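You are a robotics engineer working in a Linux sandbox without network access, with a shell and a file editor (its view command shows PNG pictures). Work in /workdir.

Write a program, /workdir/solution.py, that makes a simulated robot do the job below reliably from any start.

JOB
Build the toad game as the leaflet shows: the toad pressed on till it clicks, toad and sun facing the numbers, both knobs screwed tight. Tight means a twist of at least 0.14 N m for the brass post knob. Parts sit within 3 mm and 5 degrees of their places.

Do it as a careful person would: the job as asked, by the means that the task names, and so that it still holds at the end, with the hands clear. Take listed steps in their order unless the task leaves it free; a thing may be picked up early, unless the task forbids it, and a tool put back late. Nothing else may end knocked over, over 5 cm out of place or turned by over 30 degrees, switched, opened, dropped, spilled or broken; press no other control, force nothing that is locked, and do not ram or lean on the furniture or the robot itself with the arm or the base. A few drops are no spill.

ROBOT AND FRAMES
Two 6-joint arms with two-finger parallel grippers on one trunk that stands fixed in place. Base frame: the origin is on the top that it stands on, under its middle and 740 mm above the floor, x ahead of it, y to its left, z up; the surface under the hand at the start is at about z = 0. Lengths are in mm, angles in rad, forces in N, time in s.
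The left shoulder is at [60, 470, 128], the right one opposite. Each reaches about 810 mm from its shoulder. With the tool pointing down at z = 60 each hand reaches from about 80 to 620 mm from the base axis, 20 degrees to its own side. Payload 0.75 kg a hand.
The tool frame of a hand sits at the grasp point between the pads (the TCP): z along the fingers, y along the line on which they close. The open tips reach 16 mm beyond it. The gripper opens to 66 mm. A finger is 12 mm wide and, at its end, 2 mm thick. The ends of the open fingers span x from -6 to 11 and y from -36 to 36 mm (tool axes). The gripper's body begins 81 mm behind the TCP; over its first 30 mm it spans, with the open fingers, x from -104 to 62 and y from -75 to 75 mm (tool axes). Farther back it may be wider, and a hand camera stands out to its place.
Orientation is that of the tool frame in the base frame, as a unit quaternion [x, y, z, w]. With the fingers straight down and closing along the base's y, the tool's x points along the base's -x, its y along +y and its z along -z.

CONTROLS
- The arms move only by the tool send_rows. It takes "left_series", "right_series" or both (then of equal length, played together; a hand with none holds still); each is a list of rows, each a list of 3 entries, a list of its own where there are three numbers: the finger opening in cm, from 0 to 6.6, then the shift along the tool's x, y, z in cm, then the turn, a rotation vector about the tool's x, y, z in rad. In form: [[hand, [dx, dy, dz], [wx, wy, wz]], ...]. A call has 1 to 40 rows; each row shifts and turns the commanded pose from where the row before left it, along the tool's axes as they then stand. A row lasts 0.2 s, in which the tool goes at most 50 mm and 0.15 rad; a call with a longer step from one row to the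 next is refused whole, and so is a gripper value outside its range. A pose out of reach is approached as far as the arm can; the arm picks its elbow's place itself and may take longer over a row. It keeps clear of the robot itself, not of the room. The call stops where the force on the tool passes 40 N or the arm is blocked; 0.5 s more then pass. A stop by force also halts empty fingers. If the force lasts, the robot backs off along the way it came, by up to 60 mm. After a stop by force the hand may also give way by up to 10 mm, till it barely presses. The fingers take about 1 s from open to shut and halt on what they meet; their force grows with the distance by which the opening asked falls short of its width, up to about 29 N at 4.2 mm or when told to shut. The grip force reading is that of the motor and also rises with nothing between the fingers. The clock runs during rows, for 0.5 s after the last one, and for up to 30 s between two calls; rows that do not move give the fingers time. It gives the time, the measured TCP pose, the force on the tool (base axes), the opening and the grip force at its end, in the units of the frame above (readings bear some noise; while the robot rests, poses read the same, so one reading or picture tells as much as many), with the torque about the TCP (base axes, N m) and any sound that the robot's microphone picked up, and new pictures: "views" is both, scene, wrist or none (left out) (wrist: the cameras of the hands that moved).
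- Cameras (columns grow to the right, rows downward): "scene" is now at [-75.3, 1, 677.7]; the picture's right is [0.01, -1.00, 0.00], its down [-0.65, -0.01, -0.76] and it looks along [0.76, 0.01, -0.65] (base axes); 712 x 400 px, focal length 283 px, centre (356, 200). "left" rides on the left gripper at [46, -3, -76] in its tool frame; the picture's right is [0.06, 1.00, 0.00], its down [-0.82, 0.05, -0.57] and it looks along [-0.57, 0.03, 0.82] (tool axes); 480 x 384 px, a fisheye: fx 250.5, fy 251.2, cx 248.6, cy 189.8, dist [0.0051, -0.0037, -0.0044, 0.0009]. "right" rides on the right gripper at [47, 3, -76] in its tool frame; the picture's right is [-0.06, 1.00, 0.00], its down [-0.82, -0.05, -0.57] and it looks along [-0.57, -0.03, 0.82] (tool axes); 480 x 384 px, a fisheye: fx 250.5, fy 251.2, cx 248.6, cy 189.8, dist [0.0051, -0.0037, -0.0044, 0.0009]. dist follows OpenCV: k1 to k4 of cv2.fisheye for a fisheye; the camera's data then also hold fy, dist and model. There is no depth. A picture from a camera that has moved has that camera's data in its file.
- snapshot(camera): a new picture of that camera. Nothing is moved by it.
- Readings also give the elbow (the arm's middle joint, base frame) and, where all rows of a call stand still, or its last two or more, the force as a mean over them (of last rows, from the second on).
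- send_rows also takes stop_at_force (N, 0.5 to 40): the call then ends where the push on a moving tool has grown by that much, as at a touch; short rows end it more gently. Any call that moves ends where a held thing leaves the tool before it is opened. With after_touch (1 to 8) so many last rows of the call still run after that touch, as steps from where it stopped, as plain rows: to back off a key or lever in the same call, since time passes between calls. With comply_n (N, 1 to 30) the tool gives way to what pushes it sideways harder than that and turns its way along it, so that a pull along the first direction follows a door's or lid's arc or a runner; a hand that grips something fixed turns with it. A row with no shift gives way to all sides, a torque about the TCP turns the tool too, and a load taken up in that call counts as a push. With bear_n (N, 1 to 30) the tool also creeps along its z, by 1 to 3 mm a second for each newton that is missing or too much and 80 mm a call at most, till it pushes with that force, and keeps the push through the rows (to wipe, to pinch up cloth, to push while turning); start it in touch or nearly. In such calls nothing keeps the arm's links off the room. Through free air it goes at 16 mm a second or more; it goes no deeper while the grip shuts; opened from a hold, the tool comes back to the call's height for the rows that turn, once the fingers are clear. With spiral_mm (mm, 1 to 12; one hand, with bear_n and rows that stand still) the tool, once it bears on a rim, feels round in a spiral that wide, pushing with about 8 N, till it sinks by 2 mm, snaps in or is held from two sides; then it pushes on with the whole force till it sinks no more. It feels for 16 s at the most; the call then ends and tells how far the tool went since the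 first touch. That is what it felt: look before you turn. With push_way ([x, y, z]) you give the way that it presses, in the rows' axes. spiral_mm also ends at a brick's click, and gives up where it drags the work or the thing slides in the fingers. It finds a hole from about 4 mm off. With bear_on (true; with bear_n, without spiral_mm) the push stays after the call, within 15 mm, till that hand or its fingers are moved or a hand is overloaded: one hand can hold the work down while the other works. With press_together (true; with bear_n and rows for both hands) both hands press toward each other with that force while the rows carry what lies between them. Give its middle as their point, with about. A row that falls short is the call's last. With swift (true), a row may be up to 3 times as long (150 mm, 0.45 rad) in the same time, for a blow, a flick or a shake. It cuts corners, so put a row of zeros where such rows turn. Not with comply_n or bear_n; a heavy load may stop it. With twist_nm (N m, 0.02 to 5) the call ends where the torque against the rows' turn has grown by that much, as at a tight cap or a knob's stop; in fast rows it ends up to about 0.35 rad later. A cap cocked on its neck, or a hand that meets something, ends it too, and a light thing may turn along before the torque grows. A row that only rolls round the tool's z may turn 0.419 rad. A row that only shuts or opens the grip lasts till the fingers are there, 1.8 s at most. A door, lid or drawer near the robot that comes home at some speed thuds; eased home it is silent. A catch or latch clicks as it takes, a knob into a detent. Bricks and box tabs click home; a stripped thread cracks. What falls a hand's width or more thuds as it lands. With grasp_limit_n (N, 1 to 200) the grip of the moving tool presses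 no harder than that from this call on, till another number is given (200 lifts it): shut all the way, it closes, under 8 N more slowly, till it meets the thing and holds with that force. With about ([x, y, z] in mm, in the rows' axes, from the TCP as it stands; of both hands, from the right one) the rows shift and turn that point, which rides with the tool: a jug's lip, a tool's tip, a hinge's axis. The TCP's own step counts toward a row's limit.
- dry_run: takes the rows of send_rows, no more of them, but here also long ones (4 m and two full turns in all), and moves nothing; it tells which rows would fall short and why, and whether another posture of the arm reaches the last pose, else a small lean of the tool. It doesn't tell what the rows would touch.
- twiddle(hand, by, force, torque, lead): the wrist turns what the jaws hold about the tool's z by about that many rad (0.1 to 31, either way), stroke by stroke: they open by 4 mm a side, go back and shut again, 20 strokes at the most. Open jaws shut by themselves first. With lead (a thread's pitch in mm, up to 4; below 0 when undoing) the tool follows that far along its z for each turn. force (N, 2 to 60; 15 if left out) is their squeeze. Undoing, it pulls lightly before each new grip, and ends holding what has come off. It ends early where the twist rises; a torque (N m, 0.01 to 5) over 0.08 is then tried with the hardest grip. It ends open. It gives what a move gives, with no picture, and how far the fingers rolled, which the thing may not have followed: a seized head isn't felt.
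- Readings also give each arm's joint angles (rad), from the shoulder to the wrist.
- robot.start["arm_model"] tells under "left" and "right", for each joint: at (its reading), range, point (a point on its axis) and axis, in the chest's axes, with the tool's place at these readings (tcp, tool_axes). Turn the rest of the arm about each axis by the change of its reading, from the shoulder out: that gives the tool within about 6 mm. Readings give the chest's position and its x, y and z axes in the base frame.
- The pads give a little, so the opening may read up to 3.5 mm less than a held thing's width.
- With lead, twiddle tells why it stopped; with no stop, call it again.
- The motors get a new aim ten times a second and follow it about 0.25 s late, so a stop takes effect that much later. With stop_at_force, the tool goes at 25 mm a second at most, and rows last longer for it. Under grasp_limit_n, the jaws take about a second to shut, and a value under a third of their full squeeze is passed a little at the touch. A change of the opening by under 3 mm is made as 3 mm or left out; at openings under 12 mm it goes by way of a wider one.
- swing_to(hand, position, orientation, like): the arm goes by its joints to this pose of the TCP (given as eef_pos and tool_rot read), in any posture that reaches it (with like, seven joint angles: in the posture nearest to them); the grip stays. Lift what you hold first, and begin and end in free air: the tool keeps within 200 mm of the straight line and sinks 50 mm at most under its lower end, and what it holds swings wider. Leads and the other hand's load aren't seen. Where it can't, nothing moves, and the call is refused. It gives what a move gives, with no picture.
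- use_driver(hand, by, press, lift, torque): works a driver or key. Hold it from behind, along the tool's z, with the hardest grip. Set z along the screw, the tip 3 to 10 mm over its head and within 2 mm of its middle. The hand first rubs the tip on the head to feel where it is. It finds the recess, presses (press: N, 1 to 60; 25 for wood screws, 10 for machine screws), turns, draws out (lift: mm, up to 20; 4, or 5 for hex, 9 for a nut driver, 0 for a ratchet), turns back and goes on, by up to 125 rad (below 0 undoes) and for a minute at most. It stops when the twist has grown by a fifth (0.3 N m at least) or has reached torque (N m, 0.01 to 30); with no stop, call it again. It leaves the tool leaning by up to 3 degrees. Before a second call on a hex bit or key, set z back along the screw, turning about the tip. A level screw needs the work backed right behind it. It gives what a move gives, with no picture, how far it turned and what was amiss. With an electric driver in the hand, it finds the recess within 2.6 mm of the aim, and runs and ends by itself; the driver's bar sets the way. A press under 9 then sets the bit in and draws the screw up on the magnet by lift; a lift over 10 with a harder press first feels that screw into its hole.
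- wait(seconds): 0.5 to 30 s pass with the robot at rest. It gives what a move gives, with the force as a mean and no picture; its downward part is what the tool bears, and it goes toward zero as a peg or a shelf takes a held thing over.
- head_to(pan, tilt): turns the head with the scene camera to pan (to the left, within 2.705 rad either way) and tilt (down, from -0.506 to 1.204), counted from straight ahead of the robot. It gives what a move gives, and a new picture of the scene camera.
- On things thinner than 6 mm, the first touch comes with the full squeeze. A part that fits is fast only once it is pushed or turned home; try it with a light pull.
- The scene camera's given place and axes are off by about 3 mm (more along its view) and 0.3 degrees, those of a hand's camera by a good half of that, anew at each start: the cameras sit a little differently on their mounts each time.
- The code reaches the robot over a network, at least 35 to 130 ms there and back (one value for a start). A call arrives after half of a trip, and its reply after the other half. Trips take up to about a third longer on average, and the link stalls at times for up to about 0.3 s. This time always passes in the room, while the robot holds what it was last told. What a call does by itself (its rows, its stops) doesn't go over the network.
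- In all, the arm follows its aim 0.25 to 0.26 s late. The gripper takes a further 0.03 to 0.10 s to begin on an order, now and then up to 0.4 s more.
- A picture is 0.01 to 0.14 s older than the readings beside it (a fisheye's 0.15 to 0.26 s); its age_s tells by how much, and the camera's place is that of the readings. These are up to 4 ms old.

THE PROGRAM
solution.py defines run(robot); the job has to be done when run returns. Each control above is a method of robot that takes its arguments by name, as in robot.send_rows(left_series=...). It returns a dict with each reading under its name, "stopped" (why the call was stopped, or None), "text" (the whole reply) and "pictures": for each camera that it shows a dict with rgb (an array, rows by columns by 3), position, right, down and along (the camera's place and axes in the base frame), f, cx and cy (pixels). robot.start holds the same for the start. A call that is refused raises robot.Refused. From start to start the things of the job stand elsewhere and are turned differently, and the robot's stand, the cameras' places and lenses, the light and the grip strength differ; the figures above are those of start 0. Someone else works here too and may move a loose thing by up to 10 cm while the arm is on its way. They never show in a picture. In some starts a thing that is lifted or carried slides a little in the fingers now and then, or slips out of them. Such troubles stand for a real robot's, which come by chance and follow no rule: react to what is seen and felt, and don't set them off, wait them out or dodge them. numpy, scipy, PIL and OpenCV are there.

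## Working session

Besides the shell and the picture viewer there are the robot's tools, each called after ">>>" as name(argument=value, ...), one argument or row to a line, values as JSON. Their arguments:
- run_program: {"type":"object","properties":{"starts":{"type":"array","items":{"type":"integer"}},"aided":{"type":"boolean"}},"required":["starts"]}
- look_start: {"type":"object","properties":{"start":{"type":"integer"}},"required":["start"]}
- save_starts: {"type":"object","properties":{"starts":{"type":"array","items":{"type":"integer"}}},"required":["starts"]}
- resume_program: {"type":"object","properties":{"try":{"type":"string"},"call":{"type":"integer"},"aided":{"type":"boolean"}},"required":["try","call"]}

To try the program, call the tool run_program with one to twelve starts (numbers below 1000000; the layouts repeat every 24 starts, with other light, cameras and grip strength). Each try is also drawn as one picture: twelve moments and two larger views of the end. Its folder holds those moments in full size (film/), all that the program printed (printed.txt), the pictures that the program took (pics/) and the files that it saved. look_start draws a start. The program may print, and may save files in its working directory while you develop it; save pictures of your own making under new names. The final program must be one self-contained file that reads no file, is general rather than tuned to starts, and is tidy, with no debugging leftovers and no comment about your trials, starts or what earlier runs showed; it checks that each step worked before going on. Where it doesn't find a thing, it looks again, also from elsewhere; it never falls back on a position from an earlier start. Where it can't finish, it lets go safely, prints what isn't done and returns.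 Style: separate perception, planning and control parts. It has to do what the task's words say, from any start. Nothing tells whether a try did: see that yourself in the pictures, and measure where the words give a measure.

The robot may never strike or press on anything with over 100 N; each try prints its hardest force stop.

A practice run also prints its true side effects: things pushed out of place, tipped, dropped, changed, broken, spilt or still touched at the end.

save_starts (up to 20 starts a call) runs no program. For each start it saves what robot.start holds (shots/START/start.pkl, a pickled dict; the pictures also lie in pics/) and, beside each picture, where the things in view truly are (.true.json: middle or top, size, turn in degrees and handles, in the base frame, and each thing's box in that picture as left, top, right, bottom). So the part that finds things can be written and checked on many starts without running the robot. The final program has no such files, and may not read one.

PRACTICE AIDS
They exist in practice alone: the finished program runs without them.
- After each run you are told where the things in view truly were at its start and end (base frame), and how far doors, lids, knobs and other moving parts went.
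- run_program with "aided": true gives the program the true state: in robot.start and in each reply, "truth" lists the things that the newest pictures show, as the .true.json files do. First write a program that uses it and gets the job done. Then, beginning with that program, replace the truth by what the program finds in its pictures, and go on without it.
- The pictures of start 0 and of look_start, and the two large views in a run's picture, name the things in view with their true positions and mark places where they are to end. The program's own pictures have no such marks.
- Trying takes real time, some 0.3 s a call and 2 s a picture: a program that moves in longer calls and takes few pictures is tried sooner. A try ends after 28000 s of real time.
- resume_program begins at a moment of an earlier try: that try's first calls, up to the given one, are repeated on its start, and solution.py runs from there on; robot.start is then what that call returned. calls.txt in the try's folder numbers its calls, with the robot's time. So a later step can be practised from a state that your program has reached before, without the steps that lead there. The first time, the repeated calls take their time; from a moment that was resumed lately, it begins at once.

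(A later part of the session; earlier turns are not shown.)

```bash
cd /workdir; sed -n 330,450p src/i_skills.py; cat src/j_job.py
```

```text
        thing.pin(Spot(spot.base, thing.T) if thing.kind == "wheel" else spot)

    def fetch(self, thing, step, place):
        """Gets a part, by whatever legs that takes, into a hand that can put it into a place; returns that as a spot."""
        base, last_way = self.scene.one(step.base), None
        for _ in range(12):
            route = Router(self.planner, thing, base.T @ place, step.lips[0]).route(last_way)
            if not thing.held:
                self.take(thing, route.hold)
                self.lift(route.hold.arm)
                continue
            if route.way == "fit":
                return Spot(base, route.target)
            if route.way == "rest":
                self.rest(thing, Spot(self.scene.ground(route.target[None, :3, 3])[1][0], route.target))
            else:
                self.hand_over(thing, route.target, route.taker)
            last_way = route.way
        raise Trouble(f"the {thing.kind} did not get into a hand that can fit it")


class Fastener(Skills):
    """Presses the toad on and screws the knobs down."""
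    KNOB_GAPE, KNOB_GRIP_Z, THREAD_Z, TIGHT_NM = 38.0, 20.5, 6.0, 0.21

    def clicked(self):
        return any(word in self.station.sounds for word in ("snap", "click"))

    def press_toad(self, toad):
        """Presses on the toad's back with the fingertips till it clicks."""
        station = self.station
        arm, tool = self.planner.press_post(toad)
        station.set_fingers([arm], 24)
        self.travel(arm, arm.posture_for(toad.T @ shift(z=30) @ tool))
        self.scene.refine([station.look(arm)], COARSE_FIT)
        station.settle(arm, toad.T @ tool, tolerance=1.0)
        station.bear(arm, 30)
        for depth in (26, 34, 42):
            if not self.clicked():
                station.relax(arm)
                station.follow({arm: station.line(arm, moved(arm.T, -depth * EZ))}, 3.0, free=False)
        station.relax(arm)
        station.set_fingers([arm], 40)
        self.glide_to(arm, moved(arm.T, 35 * EZ))
        if not self.clicked():
            raise Trouble("the toad did not click")

    @staticmethod
    def thread(knob, spot, height):
        """Takes a knob as standing on its stud, at a height."""
        knob.pass_to(spot.base, THREADED)
        knob.put(spot.T @ shift(z=height))

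    def start_knob(self, knob, spot):
        """Gives a knob, which is held on its stud, a first turn about the stud, and opens the hand."""
        arm = knob.carrier.arm
        angles = np.linspace(0, min(self.planner.roll_room(arm, knob, self.KNOB_GAPE)[1], 1.6), 12)
        axis = inv(arm.T) @ spot.T
        self.station.play({arm: arm.commanded @ axis @ turn(EZ, -angles[1:]) @ inv(axis)}, twist_nm=0.12)
        arm.load = None
        self.thread(knob, spot, self.THREAD_Z)
        self.station.relax(arm)
        self.station.set_fingers([arm], self.KNOB_GAPE)

    def tighten(self, arm):
        """Turns on in small steps; returns whether the twist rose to that of a tight knob, and stayed there."""
        self.station.relax(arm)
        readings = 0
        for _ in range(10):
            self.station.roll(arm, 0.03, 0.03)
            readings = readings + 1 if arm.twist > self.TIGHT_NM else 0
            if readings == 2:
                return True
        return False

    def stroke(self, arm, knob, spot, gently):
        """Turns the open hand back, grips a knob anew and turns it on; returns whether it became tight."""
        station = self.station
        station.roll(arm, -self.planner.roll_room(arm, knob, self.KNOB_GAPE)[0], 0.41)
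        views = [station.look(arm)]
        self.scene.refine(views, COARSE_FIT)
        if self.scene.evidence(views, knob)[0] < 0.4:
            self.scene.forget(knob)
            raise Trouble("the knob is not on its stud")
        height, down = spot.misses(knob)[0, 2], turn(EY, math.pi)
        station.settle(arm, knob.T @ flat(0, 0, yaw_of(inv(knob.T) @ arm.T @ down), self.KNOB_GRIP_Z) @ down, tolerance=1.2, tries=2)
        station.set_fingers([arm], 0)
        if not 20 < arm.opening < 30:
            raise Trouble("the knob was not gripped")
        station.relax(arm)
        if height > self.THREAD_Z - 0.5:
            station.play({arm: [arm.commanded @ shift(z=3)]})
        room = self.planner.roll_room(arm, knob, self.KNOB_GAPE)[1] - 0.3
        stopped = station.roll(arm, *((0.4, 0.04) if gently else (room, 0.3 if height > 3 else 0.15)), twist_nm=0.12)
        tight = bool(stopped) and self.tighten(arm)
        station.relax(arm)
        station.set_fingers([arm], self.KNOB_GAPE)
        return tight and height < 2.8

    def screw(self, knob, spot):
        """Screws a knob that stands on its stud down, till it has proved tight in two grips running."""
        arm = self.arms[int(spot.T[1, 3] < self.scene.one("cabinet").T[1, 3])]
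        self.park(self.planner.other(arm))
        if norm(apply(inv(knob.T), arm.T[:3, 3]) - self.KNOB_GRIP_Z * EZ) > 15:
            tools = combos(knob.T, shift(z=self.KNOB_GRIP_Z + BACK_OFF), turns(EZ, 30), turn(EY, math.pi))
            tool = tools[np.nanargmin(np.abs(arm.linkage.joints(tools)[:, 5]))]
            self.station.set_fingers([arm], self.KNOB_GAPE)
            self.travel(arm, arm.posture_for(tool))
            self.scene.refine([self.station.look(arm)], COARSE_FIT)
            self.glide_to(arm, tool @ shift(z=BACK_OFF - 6))
        tight = False
        for _ in range(14):
            was_tight, tight = tight, self.stroke(arm, knob, spot, gently=tight)
            if was_tight and tight:
                knob.pin(spot)
                return self.let_go(arm)
        raise Trouble("the knob did not become tight")
# =============================================================================
# THE JOB
# =============================================================================
class Job:
    """The leaflet's steps in their order, each tried again when something goes wrong."""
    ATTEMPTS = 8

    def __init__(self, station, planner):
        self.scene, self.station, self.planner = station.scene, station, planner
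        self.scout, self.hauler, self.fitter, self.fastener = (skills(station, planner) for skills in (Scout, Hauler, Fitter, Fastener))
        self.parts, self.site, self.unfastened = [], None, None
        self.open_places = {step.kind: list(step.places) for step in STEPS}

    def persist(self, action, *arguments):
        """Tries an action till it works; after each trouble the hands are taken clear first."""
        for attempt in range(self.ATTEMPTS):
            try:
                for arm in sorted(self.station.arms, key=lambda arm: arm.load is not None) if attempt else ():
                    self.fitter.withdraw(arm)
                return action(*arguments)
            except Trouble as trouble:
                print(f"Trouble: {trouble}.")
        raise Trouble("there were too many troubles with one step")

    def survey(self):
        self.parts = self.scout.survey()
        self.site = self.planner.work_site()

    def set_cabinet(self):
        self.scout.check_table()
        self.hauler.place_cabinet(self.site)

    def choose(self, step):
        """The part and the place of a step that are easiest to bring together now."""
        def cost(pair):
            spot = Spot(base, base.T @ pair[1])
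            return 0.0 if spot.seats(pair[0]) else Router(self.planner, pair[0], spot.T, step.lips[0]).cost()

        loose = [part for part in self.parts if part.kind == step.kind and not part.link.pinned]
        for part in loose:
            if part not in self.scene.things:
                self.scout.find_again(part)
        base = self.scene.one(step.base)
        pairs = list(itertools.product([part for part in loose if part.held] or loose, self.open_places[step.kind]))
        return min(pairs, key=cost) if len(pairs) > 1 else pairs[0]

    def put_in(self, step):
        """Puts one more part of a step into its place, unless it has dropped in there, and lets go of it."""
        distance, angle = gap_between(self.scene.one("cabinet").T, self.site)
        if (distance > 25 or angle > 10 * DEG) and self.open_places["sun board"] and not any(arm.load for arm in self.station.arms):
            self.hauler.place_cabinet(self.site)
        part, place = self.choose(step)
        base, self.station.sounds = self.scene.one(step.base), ""
        spot = Spot(base, base.T @ place)
        if part.held or not spot.seats(part):
            spot = self.fitter.fetch(part, step, place)
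            self.fitter.insert(part, spot, step.lips)
            if step.kind == "knob":
                self.fastener.start_knob(part, spot)
            else:
                self.fitter.let_go(part.carrier.arm, spot)
        if step.kind == "knob":
            self.fastener.thread(part, spot, spot.misses(part)[0, 2])
        else:
            self.fitter.check_seat(part, spot)
        self.unfastened = part, spot, place

    def build_in(self, step):
        """Builds in one more part of a step; a part that is in its place already only has to be made fast."""
        self.scout.check_table()
        if self.unfastened is None or self.unfastened[0] not in self.scene.things:
            self.unfastened = None
            self.put_in(step)
        part, spot, place = self.unfastened
        if step.kind == "toad":
            self.fastener.press_toad(part)
        elif step.kind == "knob":
            self.fastener.screw(part, spot)
        self.open_places[step.kind] = [other for other in self.open_places[step.kind] if other is not place]
        self.unfastened = None

    def ferry(self, knob):
        """Takes a knob over the bare deck to the left arm's side, for later the boards stand in the way."""
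        self.scout.check_table()
        if knob not in self.scene.things:
            self.scout.find_again(knob)
        self.fitter.fetch(knob, STEPS[-1], STEPS[-1].places[0])
        self.fitter.rest(knob, self.planner.free_spot(knob.carrier.arm))

    def take_step(self, step):
        if step.kind == "toad":
            knobs, shoulder = [part for part in self.parts if part.kind == "knob"], self.station.arms[1].linkage.shoulder
            self.persist(self.ferry, max(knobs, key=lambda knob: norm(knob.middle - shoulder)))
        while self.open_places[step.kind]:
            self.persist(self.build_in, step)

    def build(self):
        self.persist(self.survey)
        self.persist(self.set_cabinet)
        for step in STEPS:
            self.take_step(step)

    def clear_hands(self):
        """Sets down what is held, and takes both arms aside."""
        for arm in self.station.arms:
            self.fitter.withdraw(arm)
            if arm.load is not None:
                self.fitter.rest(arm.load, self.planner.free_spot(arm))
        for arm in self.station.arms:
            self.fitter.park(arm)


def run(robot):
    station = Station(robot, Scene())
    job = Job(station, Planner(station.scene, station.arms))
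    for action in (job.build, functools.partial(job.persist, job.clear_hands)):
        try:
            action()
        except Trouble as trouble:
            print(f"Stopped: {trouble}.")
    undone = [f"{len(places)} x {kind}" for kind, places in job.open_places.items() if places]
    print("Not done: " + ", ".join(undone) + "." if undone else "The toad game is built.")
```

```bash
cd /workdir; cat src/d_scene.py
```

```text
# How far a fit may move a thing: mm along and degrees about its own axes.
FLAT = ((30, 30, 0.02), (0.01, 0.01, 15))
SETTLED = ((2.5, 2.5, 0.02), (0.01, 0.01, 1.5))
SEATED = ((0.5, 0.5, 0.15), (0.15, 0.15, 0.25))
THREADED = ((0.15, 0.15, 1.5), 0.02)
RESTING, LEANING, FAST = (4.0, 5.0), (2.5, 2.0), (0.02, 0.02)
FURNITURE = ("cabinet", "board tray", "deck tray")
SMALL = ("toad", "wheel", "bridge", "knob")
# Ranges of x and y: the table, and where each small thing is looked for first.
TABLE = np.array([(120.0, 760.0), (-600.0, 600.0)])
HAUNTS = {"bridge": ((500, 740), (130, 520)), **dict.fromkeys(("toad", "wheel", "knob"), ((420, 720), (-550, -110)))}


@functools.cache
def lies_of(kind, fallen):
    """The poses in which a thing may lie on a spot: upright, or in any way."""
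    shape = SHAPES[kind]
    stances = turns(EX, 15, -90, 90) if kind in RACKS else np.eye(4) if kind == "deck" else shape.stances()
    stances = stances if fallen or kind == "bridge" else np.eye(4)
    yaws = np.eye(4) if kind == "knob" and not fallen else turns(EZ, 10 if kind in SMALL else 5)
    return combos(slide(EZ, (0, DECK_REST_Z - TRAY_Z) if kind == "deck" else 0), shape.laid(combos(yaws, stances)))


class Grip:
    """What carries a held thing: the pads of a hand, between which it may slide and turn a little."""
    PLAY = ((2.5, 0.5, 2.5), (1.2, 4.0, 1.2))

    def __init__(self, arm):
        self.arm, self.link, self.width = arm, Link(shift(*PAD)), arm.opening

    def renew(self):
        """From now on the thing may sit otherwise in the fingers than earlier views show it."""
        self.link = Link(self.link.T)

    @property
    def chain(self):
        return self.arm.chain + [self.link]

    @property
    def free(self):
        return {self.link: self.PLAY, **self.arm.free}


class Thing:
    """A thing of the job; its link leads from what carries it: the base, another thing or a grip."""

    def __init__(self, kind, T=np.eye(4), carrier=None):
        self.kind, self.shape = kind, SHAPES[kind]
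        self.link, self.carrier, self.looseness = Link(T), carrier, SETTLED

    @property
    def chain(self):
        return ([] if self.carrier is None else self.carrier.chain) + [self.link]

    @property
    def T(self):
        return chain_pose(self.chain)

    @property
    def middle(self):
        return apply(self.T, self.shape.centre)

    @property
    def free(self):
        return {self.link: self.looseness, **({} if self.carrier is None else self.carrier.free)}

    @property
    def held(self):
        return isinstance(self.carrier, Grip)

    @property
    def in_hand(self):
        """The pose of a held thing in the tool's frame."""
        return self.carrier.link.T @ self.link.T

    def as_now(self):
        """The thing as a picture shows it: if it is held, a twin that stays behind when the arm moves on."""
        if not self.held:
            return self
        twin = copy.copy(self)
        twin.carrier = copy.copy(self.carrier)
        twin.carrier.arm = copy.copy(self.carrier.arm)
        return twin

    def put(self, T):
        self.link.set(inv(chain_pose(self.chain[:-1])) @ T)

    def pass_to(self, carrier, looseness):
        T, self.carrier, self.looseness = self.T, carrier, looseness
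        self.put(T)

    def pin(self, spot):
        """Takes the thing as built in on a spot."""
        self.carrier, self.looseness = spot.base, SEATED
        self.put(spot.T)
        self.link.pinned = True


class Spot:
    """A pose for a thing, which goes along with the thing that it is on."""

    def __init__(self, base, T):
        self.base, self.place = base, T if base is None else inv(base.T) @ T

    @property
    def T(self):
        return self.place if self.base is None else self.base.T @ self.place

    def tool(self, thing, height, aside=np.zeros(3)):
        """The tool's pose that has a held thing at a height over this pose."""
        return self.T @ shift(*aside + height * EZ) @ inv(thing.in_hand)

    def misses(self, thing):
        """Where a thing's marks are, counted from where they should be."""
        marks = thing.shape.marks
        return min((apply(inv(self.T) @ thing.T @ S, marks) - marks for S in thing.shape.symmetries), key=norm)

    def seats(self, thing):
        """Whether a thing sits here; a knob does so as soon as it stands on its stud."""
        return bool(np.all(np.abs(self.misses(thing)) < ((6, 6, 12) if thing.kind == "knob" else (3.5, 3.5, 3))))


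def grid_poses(xs, ys, step):
    return combos(slide(EX, span(*xs, step)), slide(EY, span(*ys, step)))


class Scene:
    """What is known of the things on the table."""

    def __init__(self):
        self.things = []

    def all(self, *kinds):
        return [thing for thing in self.things if thing.kind in kinds]

    def one(self, kind):
        return self.all(kind)[0]

    def forget(self, thing):
        """Takes a thing as lost; its pose stays that at which it was last."""
        thing.pass_to(None, RESTING)
        self.things = [other for other in self.things if other is not thing]

    def balance(self, view):
        """Takes the colour of the bare table as the picture's white, if enough of it shows."""
        points = grid_poses((100, 690), (-560, 560), 16)[:, :3, 3] + 0.5 * EZ
        colours = lookup(view.picture.rgb, view.pixels(points[view.in_sight(points)])).astype(float) + 2
        red, blue = np.log(colours[:, 0] / colours[:, 1]), np.log(colours[:, 2] / colours[:, 1])
        colours = colours[(np.abs(red - 0.11) < 0.14) & (np.abs(blue + 0.22) < 0.14) & (colours[:, 1] > 80)]
        if len(colours) >= 25:
            view.picture.white = np.median(colours / colours[:, 1:2], axis=0) * np.percentile(colours[:, 1], 60)

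    @staticmethod
    def evidence(views, thing):
        """How well the views bear out a thing's pose: the shares of its edges and of its colours."""
        matches = [EdgeMatch(view, thing) for view in views]
        for match in matches:
            match.seek(2)
        shares, areas = np.transpose([view.colour_share(thing) for view in views])
        plain = thing.kind in ("leaflet", "board tray", "deck tray")
        return support(matches), 1.0 if plain else shares @ areas / (areas.sum() + 5)

    def locate(self, thing, views, poses, looseness=FLAT, keep=4):
        """Puts a thing at the best of many poses (base frame), fitted to the views; returns the evidence for it."""
        for view in views:
            view.items = view.others(thing) + [thing.as_now()]
        trials = []
        for T in best_poses(views, thing, poses, keep):
            thing.put(T)
            fit([(view, thing) for view in views], {thing.link: looseness}, COARSE_FIT[1:])
            thing.link.accept(looseness)
            trials.append((self.evidence(views, thing), thing.link.home))
        evidence, T = max(trials, key=lambda trial: trial[0][0] + 0.6 * trial[0][1])
        thing.link.set(T)
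        return evidence

    def find_in_hand(self, thing, views):
        """Finds a thing that may have slid or turned in the fingers: a little, by much, or also out of their plane."""
        start, trials = thing.link.T, []
        for mm, deg, step, twist in ((12, 30, 3, 0), (30, 90, 3, 0), (9, 30, 6, 42))[:2 + (thing.kind in SMALL)]:
            spins = turns(EZ, 7 * deg / 30, -deg, deg) if thing.kind == "toad" and not twist else np.eye(4)
            slides = combos(slide(EX, span(-mm, mm, 3)), slide(EZ, span(-mm, mm, 3)), turns(EY, step, -deg, deg),
                            turns(EX, 7, -twist, twist), turns(EZ, 14, -twist, twist))
            edges, _ = self.locate(thing, views, combos(chain_pose(thing.carrier.chain), slides, start, spins), (1.5, 2.0))
            trials.append((edges, thing.link.T))
            if edges > 0.55:
                break
        thing.link.set(max(trials, key=lambda trial: trial[0])[1])

    def find_near(self, thing, view):
        """Finds a large thing again that may have been moved: a little, or else by much; returns whether it was found."""
        start = thing.T
        for mm, deg, step in ((30, 15, 6), (130, 70, 8)):
            if self.locate(thing, [view], combos(start, grid_poses((-mm, mm), (-mm, mm), step), turns(EZ, step / 2, -deg, deg)))[0] > 0.55:
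                return True
        thing.put(start)
        return False

    def ground(self, points):
        """The height of the flat surface that lies on top at each point, and the thing that it belongs to."""
        heights, owners = np.zeros(len(points)), np.full(len(points), None)
        for thing in self.all(*FURNITURE, "deck"):
            local, slab = apply(inv(thing.T), points), thing.shape.solids[0].corners
            top = thing.T[2, 3] + slab[:, 2].max()
            over = np.all(np.abs(local[:, :2]) < slab[:, :2].max(0), axis=1) & (heights < top) & (not thing.held)
            heights[over], owners[over] = top, thing
        return heights, owners

    def spots(self, xs, ys, step, without=()):
        """Points of the ground within a rectangle on which nothing known stands."""
        points = grid_poses(xs, ys, step)[:, :3, 3]
        points[:, 2] = self.ground(points)[0]
        for thing in self.things:
            if thing not in without:
                points = points[thing.shape.depth(apply(inv(thing.T), points + 9 * EZ)) > 2]
        return points

    def perches(self, thing):
        """Poses off the ground in which a lost thing may be: about where it was last, or in or on its places."""
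        step, centre = next(step for step in STEPS if step.kind == thing.kind), thing.shape.centre
        seeds = np.vstack([thing.T[None], combos(self.one(step.base).T, step.places, slide(EZ, span(0, step.lips[0], 4)))])
        return combos(grid_poses((-12, 12), (-12, 12), 6), seeds, shift(*centre), turns(EX, 8, -24, 24), turns(EY, 6, -18, 18),
                      turns(EZ, 6, -12, 12), shift(*-centre))

    def search(self, thing, views, spots, fallen):
        """Looks for a thing at many spots, in each way that it may lie; if it is found, it joins the scene."""
        colour = collections.Counter(thing.shape.skin_colour).most_common(1)[0][0]
        middles, hints, last = spots + min(thing.shape.centre[2], 12) * EZ, np.zeros(len(spots)), thing.T
        for view in views:
            near = cv2.dilate(view.picture.colour_map(colour), np.ones((25, 25) if thing.kind == "bridge" else (7, 7), np.uint8))
            hints += lookup(near, view.pixels(middles)) * view.in_sight(middles)
        lies = lies_of(thing.kind, fallen)
        spots = spots[np.argsort(-hints)[:min(np.sum(hints > 0.4), 600000 // len(lies))]]
        trials = []
        for poses in [combos([pose(position=spot) for spot in spots], lies)][:len(spots)] + ([self.perches(thing)] if fallen else []):
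            edges, colours = self.locate(thing, views, poses, RESTING, keep=10)
            trials += [(edges + 0.6 * colours, thing.T)] if edges > 0.62 and colours > 0.45 else []
        thing.put(max(trials, key=lambda trial: trial[0])[1] if trials else last)
        if trials:
            self.set_down(thing)
            self.things.append(thing)
        for view in views:
            view.items = view.others(thing) + ([thing] if trials else [])
        return bool(trials)

    def set_down(self, thing):
        """Lets a thing rest on what lies under it: quite flat, if it nearly is."""
        heights, owners = self.ground(thing.middle[None])
        level = tilt_of(thing.T) < 3 * DEG and abs(thing.T[2, 3] - heights[0]) < 2.5
        if level:
            thing.put(flat(*thing.T[:2, 3], yaw_of(thing.T), heights[0]))
        thing.pass_to(owners[0], SETTLED if level else LEANING)

    def find_large_things(self, view):
        """Finds the cabinet, the deck, the trays and the leaflet in a view of the whole table."""
        def find(kind, *factors):
            thing = Thing(kind)
            edges, colours = self.locate(thing, [view], combos(*factors), keep=6)
            if edges < 0.55 or colours < 0.35:
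                raise Trouble(f"the {kind} was not found")
            self.things.append(thing)
            return thing

        self.things = []
        find("cabinet", grid_poses((380, 640), (-160, 160), 9), turns(EZ, 5))
        deck = find("deck", grid_poses((360, 600), (-450, -150), 8), turns(EZ, 5), shift(z=DECK_REST_Z))
        tray = find("deck tray", deck.T, grid_poses((-12, 12), (-68, -32), 4), turns(EZ, 2, -6, 6), shift(z=-DECK_REST_Z))
        deck.pass_to(tray, SETTLED)
        find("leaflet", grid_poses((130, 260), (-220, 220), 7), turns(EZ, 3, 60, 120))
        tray = find("full board tray", grid_poses((420, 600), (180, 440), 7), turns(EZ, 4, 40, 140))
        tray.kind, tray.shape = "board tray", SHAPES["board tray"]
        boards = [Thing(kind, shift(0, y, TRAY_Z), tray) for kind, ys in RACKS.items() for y in ys]
        self.things += boards
        view.items += boards

    @staticmethod
    def orient(view, landmark, link, reach_deg):
        """Turns a link of the view's camera, which may be off by some degrees, till a landmark fits."""
        camera, start, trials = view.T, link.T, []
        pan, roll = span(-reach_deg, reach_deg, 0.6) * DEG, span(-reach_deg, reach_deg, 1.5) * DEG
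        poses = combos(camera, turn(EX, pan), turn(EY, pan), turn(EZ, roll), inv(camera) @ landmark.T)
        before = chain_pose(view.chain[:view.chain.index(link)])
        for T in best_poses([view], landmark, poses, keep=4, blur=2.2):
            link.T = inv(before) @ landmark.T @ inv(T) @ before @ start
            trials.append((support(fit([(view, landmark)], {link: (15, reach_deg)}, COARSE_FIT)), link.T))
            link.T = start
        quality, link.T = max(trials, key=lambda trial: trial[0])
        return quality

    def sightings(self, views, reach=520):
        """The pairs of a view and a thing that lies near enough before its camera."""
        pairs = []
        for view in views:
            for thing in (item for item in view.items if isinstance(item, Thing) and item.kind != "leaflet"):
                local = apply(inv(view.T), thing.middle)
                near = view.picture.lens is None or norm(local) < min(reach, 12 * thing.shape.radius)
                if near and local[2] > -thing.shape.radius:
                    pairs.append((view, thing))
        return pairs

    def refine(self, views, spreads=FINE_FIT, loose=()):
        """Fits the cameras and the things in sight to the views; `loose` frees more links, or frees them more."""
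        sightings, free = self.sightings(views), {}
        for owner in [*views, *(thing for _, thing in sightings)]:
            free.update(owner.free)
        matches = fit(sightings, {**free, **dict(loose)}, spreads)
        for _, thing in sightings:
            for link, looseness in thing.free.items():
                link.accept(looseness)
        return matches
```

```bash
cd /workdir; cat src/b_models.py
```

```text
# =============================================================================
# MODELS: each thing stands on z = 0 of its own frame; the game's front is -y
# =============================================================================
SIGNS = (1, -1)
HALF_TURN = turn(EZ, math.pi)
FLOOR_Z, LEDGE_Z, WALL_Z, POST_Z, STUD_Z = 10.0, 58.0, 66.0, 106.0, 117.0
TRAY_Z, RIM_Z, DECK_REST_Z, WHEEL_HUB_Z = 5.0, 12.0, 23.0, 10.8
POSTS = [np.array([122.0 * a, 98.0 * b]) for a in SIGNS for b in SIGNS]
RACKS = {"sun board": (122,), "side board": (76, 30), "divider": (-16, -62)}


def cabinet_shape():
    def wood(xs, ys, zs, side=1):
        return box(np.multiply(xs, side), ys, zs, "wood")

    solids = [wood((-100, 100), (-78, 78), (0, FLOOR_Z)), wood((-134, 134), (86.2, 110), (0, WALL_Z)),
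              wood((-110.2, 110.2), (78, 86.2), (0, LEDGE_Z)), wood((-110.2, 110.2), (-110, -78), (0, 30)),
              wood((-110.2, 110.2), (-110, -86.2), (LEDGE_Z, WALL_Z))]
    upper = (WALL_Z, POST_Z)
    for side in SIGNS:
        solids += [wood(*ranges, side) for ranges in (
            ((110.2, 134), (-110, 86.2), (0, WALL_Z)), ((100, 110.2), (-86.2, 78), (0, LEDGE_Z)),
            ((110.2, 118.5), (86.2, 95.6), upper), ((125.5, 134), (86.2, 94), upper),
            ((117, 134), (94, 110), upper), ((110.2, 117), (102.6, 110), upper),
            ((110.2, 118.5), (-94, -86.2), upper), ((125.5, 134), (-94, -86.2), upper), ((110.2, 134), (-110, -94), upper))]
        for rib in ((26, 30.6), (39.6, 44)):
            solids += [wood(rib, (68.4, 78), (FLOOR_Z, 50), side), wood(rib, (-78, -68.4), (FLOOR_Z, 30), side)]
        solids.append(lathe([(2.8, POST_Z), (2.8, STUD_Z - 1.5), (1.8, STUD_Z - 0.5)], "brass", shift(124.6 * side, 101), sides=12))
    return Shape(solids, 2.5)


def deck_shape():
    peg = [(a * half, 30 + b * half, z) for a in SIGNS for b in SIGNS for half, z in ((7, 8), (7, 18.2), (5.7, 19.8))]
    solids = [box((-109, 109), (-85, 85), (0, 8), "green"), Solid(peg, "brass")]
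    for side in SIGNS:
        solids += [lathe([(2.9, 8), (2.9, 15.8), (1.9, 17)], "brass", shift(x * side, -45), sides=12) for x in (44, 96)]
        xs = (21.5 * side, 25.5 * side)
        solids.append(box(xs, (-54, -36), (8, 23.2), "brass"))
        prong = ((3.1, 23.2), (9, 23.2), (9, 33.8), (5.9, 33.8), (3.1, 28.5))
        solids += [Solid([(x, y * half - 45, z) for x in xs for y, z in prong], "brass") for half in SIGNS]
    holes = [(70 * a, 45 * b, 15.8, 0, 8) for a in SIGNS for b in SIGNS] + [(0, -45, 17.7, 0, 8)]
    return Shape(solids, 2.0, holes)


def board_shape(length, height, colour, dome=None, prints=()):
    solids = [box((-length / 2, length / 2), (-3, 3), (0, height), colour), *prints]
    for angles in np.linspace(0, math.pi / 2, 13)[np.add.outer((0, 4, 8), range(5))] if dome else ():
        outline = [(side * dome[0] * math.cos(a), height + dome[1] * math.sin(a)) for a in angles for side in SIGNS]
        solids.append(prism(outline, (-3, 3), colour))
    return Shape(solids, 2.0, symmetries=() if prints else [HALF_TURN])


def toad_shape():
    def lump(radii, centre, pitch_deg=0, colour="brass"):
        return ellipsoid(radii, colour, shift(*centre) @ turn(EX, pitch_deg * DEG))

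    solids = [lathe([(22.6, 0), (22.6, 15.7)], "brass", sides=32), lump((17.4, 21.6, 13.6), (0, 3.1, 28.9), -34),
              lump((15.6, 12.7, 5.8), (0, -15, 47.2), -29), lump((14.4, 9.1, 4.8), (0, -19.8, 33.9), 19),
              lump((12, 8.9, 4.9), (0, -17, 41.4), colour="dark")]
    for side in SIGNS:
        solids += [lump((5.9, 12.2, 6.4), (16.9 * side, 7, 19.9)), lump((4.5, 4.5, 10.4), (11.7 * side, -12.8, 22)),
                   lump((4.3, 3.9, 4.2), (9.7 * side, -10.7, 52.2))]
    return Shape(solids, 2.0)


def wheel_shape():
    hub = shift(z=WHEEL_HUB_Z)
    solids = [lathe([(2.2, -31), (2.2, 31)], "chrome", hub @ turn(EY, math.pi / 2), sides=12)]
    solids += [box((-18.9, 18.9), (-13.9, 13.9), (-1.4, 1.4), "yellow", place=hub @ turn(EX, side * math.pi / 4)) for side in SIGNS]
    rolls = combos(hub, turns(EX, 90), inv(hub), turns(EZ, 180))
    return Shape(solids, 1.5, symmetries=rolls[1:], marks=[(24 * side, 0, WHEEL_HUB_Z) for side in SIGNS])


def bridge_shape():
    solids = [lathe([(7.35, 0), (7.35, 12.8)], "chrome", shift(26 * side), sides=16) for side in SIGNS]
    angles = np.linspace(0, math.pi, 17)
    for a, b in zip(angles, angles[1:]):
        outline = [((27.6 + k) * math.cos(t), 12.1 + (22.9 + k) * math.sin(t)) for t in (a, b) for k in (-1.6, 1.6)]
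        solids.append(prism(outline, (-5.9, 5.9), "chrome"))
    return Shape(solids, 1.5, symmetries=[HALF_TURN])


def knob_shape():
    dome = [(12.6 * math.cos(a), 12.1 + 6.6 * math.sin(a)) for a in np.linspace(0, 1.35, 5)]
    solids = [lathe([(12.9, 2.5), (12.9, 12.1)], "brass"), lathe(dome, "brass"), lathe([(9.4, 0), (9.4, 2.5)], "brass")]
    return Shape(solids, 1.5, symmetries=turns(EZ, 15)[1:], marks=[(0, 0, 0), (0, 0, 9)])


def tray_shape(extras):
    def outline(inset):
        return [(a * 116 + (14 - inset) * math.cos(t), b * 136 + (14 - inset) * math.sin(t))
                for k, (a, b) in enumerate(((1, 1), (-1, 1), (-1, -1), (1, -1))) for t in (k + np.linspace(0, 1, 3)) * math.pi / 2]

    outer, inner = outline(0), outline(3)
    solids = [Solid([(x, y, z) for x, y in inner for z in (0, TRAY_Z)], "grey", edges=False)]
    for k in range(len(outer)):
        solids.append(Solid([(*rim[j], z) for rim in (outer, inner) for j in (k - 1, k) for z in (0, RIM_Z)], "grey"))
    return Shape(solids + extras, 4.0)


def leaflet_shape():
    panel = shift(0, -92, 2) @ turn(EX, -29.6 * DEG)
    solids = [box((-210, 210), (-96, 96), (0, 1.5), "paper"), box((-210, 210), (-1, 1), (0, 302), "paper", place=panel)]
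    for side in SIGNS:
        strut = [(126 * side + t, y, z) for t in SIGNS for y, z in ((-88, 1.5), (84, 1.5), (28, 208))]
        solids.append(Solid(apply(inv(panel), strut), "paper", panel))
    return Shape(solids, 6.0)


def finger_solids(opening):
    """Both fingers in the tool frame."""
    def inner(z):
        return 0.1 * (14 - z)

    sections = ((14, (1, 11.3), 1.3), (-15, (-9, 17.6), 9), (-40, (-17.8, 22.6), 14.5), (-57, (-23, 22.6), 16))
    blade = [(x, inner(z) + t, z) for z, xs, thickness in sections for x in xs for t in (0, thickness)]
    lobe = [(20.5 + x, inner(z - 52) + t, z - 52) for x, z in ring(9.3, 12) for t in (0, 16.5)]
    root = [(x, y, z) for x in (-16, 21.4) for z in (-80, -58) for y in (inner(z), 25)]
    return [Solid(np.add(corners, (0, opening / 2, 0)) * (1, side, 1), "dark", edges=corners is blade)
            for corners in (blade, lobe, root) for side in SIGNS]


@functools.cache
def hand_shape(opening):
    body = [((-22, 28), (-72, 72), (-112, -80)), ((-30, 24), (-30, 30), (-225, -112)), ((-104, -30), (-23, 23), (-148, -104))]
    return Shape(finger_solids(opening) + [box(*ranges, "dark", edges=False) for ranges in body], 3.0)


SUN = lathe([(18.5, 3), (18.5, 3.05)], "yellow", shift(z=57.5) @ turn(EX, math.pi / 2))
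LUGS = [box((54 * a, 66 * a), (y + 3.6 * b, y + 9.6 * b), (TRAY_Z, 19), "pale")
        for ys in RACKS.values() for y in ys for a in SIGNS for b in SIGNS]
BARS = [box((30 * side, 40 * side), (-25, 125), (TRAY_Z, DECK_REST_Z), "pale") for side in SIGNS]
SHAPES = {
    "cabinet": cabinet_shape(), "deck": deck_shape(), "toad": toad_shape(), "wheel": wheel_shape(),
    "bridge": bridge_shape(), "knob": knob_shape(), "leaflet": leaflet_shape(),
    "divider": board_shape(154, 46, "pale"), "side board": board_shape(186, 40, "red", (50, 14)),
    "sun board": board_shape(232, 40, "cream", (72, 66), [SUN]),
    "board tray": tray_shape(LUGS), "deck tray": tray_shape(BARS),
}
SHAPES["full board tray"] = tray_shape([Solid(solid.corners, solid.colour, shift(0, y, TRAY_Z)) for kind, ys in RACKS.items()
                                        for y in ys for solid in SHAPES[kind].solids if solid is not SUN])

# The leaflet's steps in their order: the part, what it goes on, its places there, and the heights over them at which it may catch.
Step = collections.namedtuple("Step", "kind base places lips")
STEPS = [
    Step("divider", "cabinet", [flat(35 * side, 0, math.pi / 2, FLOOR_Z) for side in SIGNS], (48, 20)),
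    Step("deck", "cabinet", [shift(z=LEDGE_Z)], (48, 8)),
    Step("toad", "deck", [shift(0, 30, 8)], (12,)),
    Step("wheel", "deck", [shift(0, -45, 14.8)], (19,)),
    Step("bridge", "deck", [shift(70 * side, -45, 8) for side in SIGNS], (9,)),
    Step("sun board", "cabinet", [shift(0, 99.1, WALL_Z)], (40,)),
    Step("side board", "cabinet", [flat(122 * side, 0, math.pi / 2, WALL_Z) for side in SIGNS], (40,)),
    Step("knob", "cabinet", [shift(124.6 * side, 101, POST_Z) for side in SIGNS], (12,)),
]

UPPER_ARM_SHAPE = Shape([box((-24, 24), (-24, 24), (0, 300), "dark", edges=False), box((-30, 90), (-42, 42), (265, 335), "dark", edges=False)], 30)
FOREARM_SHAPE = Shape([box((-half, half), (-half, half), zs, "dark", edges=False) for half, zs in ((38, (0, 80)), (24, (80, 190)), (38, (190, 330)))], 30)
OPEN, PAD = 66.0, np.array([3.0, 0.0, 8.0])
UPPER_ARM, FOREARM, HAND = (60.0, 0.0, 300.0), 300.0, 199.7
JOINT_AXES = (EZ, EY, EY, EZ, EY, EZ)
JOINT_LOW = np.array([-2.9, -1.7, 0.6, -2.9, 0.2, -2.92])
JOINT_HIGH = np.array([2.9, 1.15, 2.95, 2.9, 2.1, 2.92])
JOINT_WEIGHT = np.array([550.0, 500.0, 400.0, 200.0, 220.0, 110.0])


class Linkage:
    """The kinematics of one arm; all methods take stacks of joint vectors or poses too."""

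    def __init__(self, shoulder):
        self.shoulder = np.asarray(shoulder, float)
        mirror = -np.sign(shoulder[1])
        self.signs = np.array([mirror, 1, 1, mirror, 1, mirror])
        self.lengths = [pose(position=p) for p in (shoulder, 0 * EZ, UPPER_ARM, FOREARM * EZ, 0 * EZ, 0 * EZ)]

    def frames(self, q):
        T, frames = np.eye(4), []
        for k, axis in enumerate(JOINT_AXES):
            T = T @ self.lengths[k] @ turn(axis, self.signs[k] * q[..., k])
            frames.append(T)
        return frames + [T @ shift(z=HAND)]

    def tool(self, q):
        return self.frames(q)[-1]

    @staticmethod
    def outreach(q):
        """How far the wrist stands out from the shoulder's upright axis."""
        return UPPER_ARM[0] * np.cos(q[..., 1]) + UPPER_ARM[2] * np.sin(q[..., 1]) + FOREARM * np.sin(q[..., 1] + q[..., 2])

    def joints(self, T, limited=True):
        """The elbow-up joint angles for tool poses; nan where there are none."""
        R = T[..., :3, :3]
        wrist = T[..., :3, 3] - HAND * R[..., 2] - self.shoulder
        upper, knee = norm(UPPER_ARM), math.atan2(UPPER_ARM[0], UPPER_ARM[2])
        cosine = (np.sum(wrist ** 2, axis=-1) - upper ** 2 - FOREARM ** 2) / (2 * upper * FOREARM)
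        bend = np.arccos(np.clip(cosine, -1, 1))
        heading = np.arctan2(wrist[..., 1], wrist[..., 0])
        lean = (np.arctan2(np.hypot(wrist[..., 0], wrist[..., 1]), wrist[..., 2])
                - np.arctan2(FOREARM * np.sin(bend), upper + FOREARM * np.cos(bend)))
        M = (turn(EY, -lean - bend) @ turn(EZ, -heading))[..., :3, :3] @ R
        q = self.signs * np.stack([heading, lean - knee, bend + knee, np.arctan2(M[..., 1, 2], M[..., 0, 2]),
                                   np.arccos(np.clip(M[..., 2, 2], -1, 1)), np.arctan2(M[..., 2, 1], -M[..., 2, 0])], axis=-1)
        if limited:
            q[np.any((q < JOINT_LOW) | (q > JOINT_HIGH), axis=-1)] = np.nan
        return q
```

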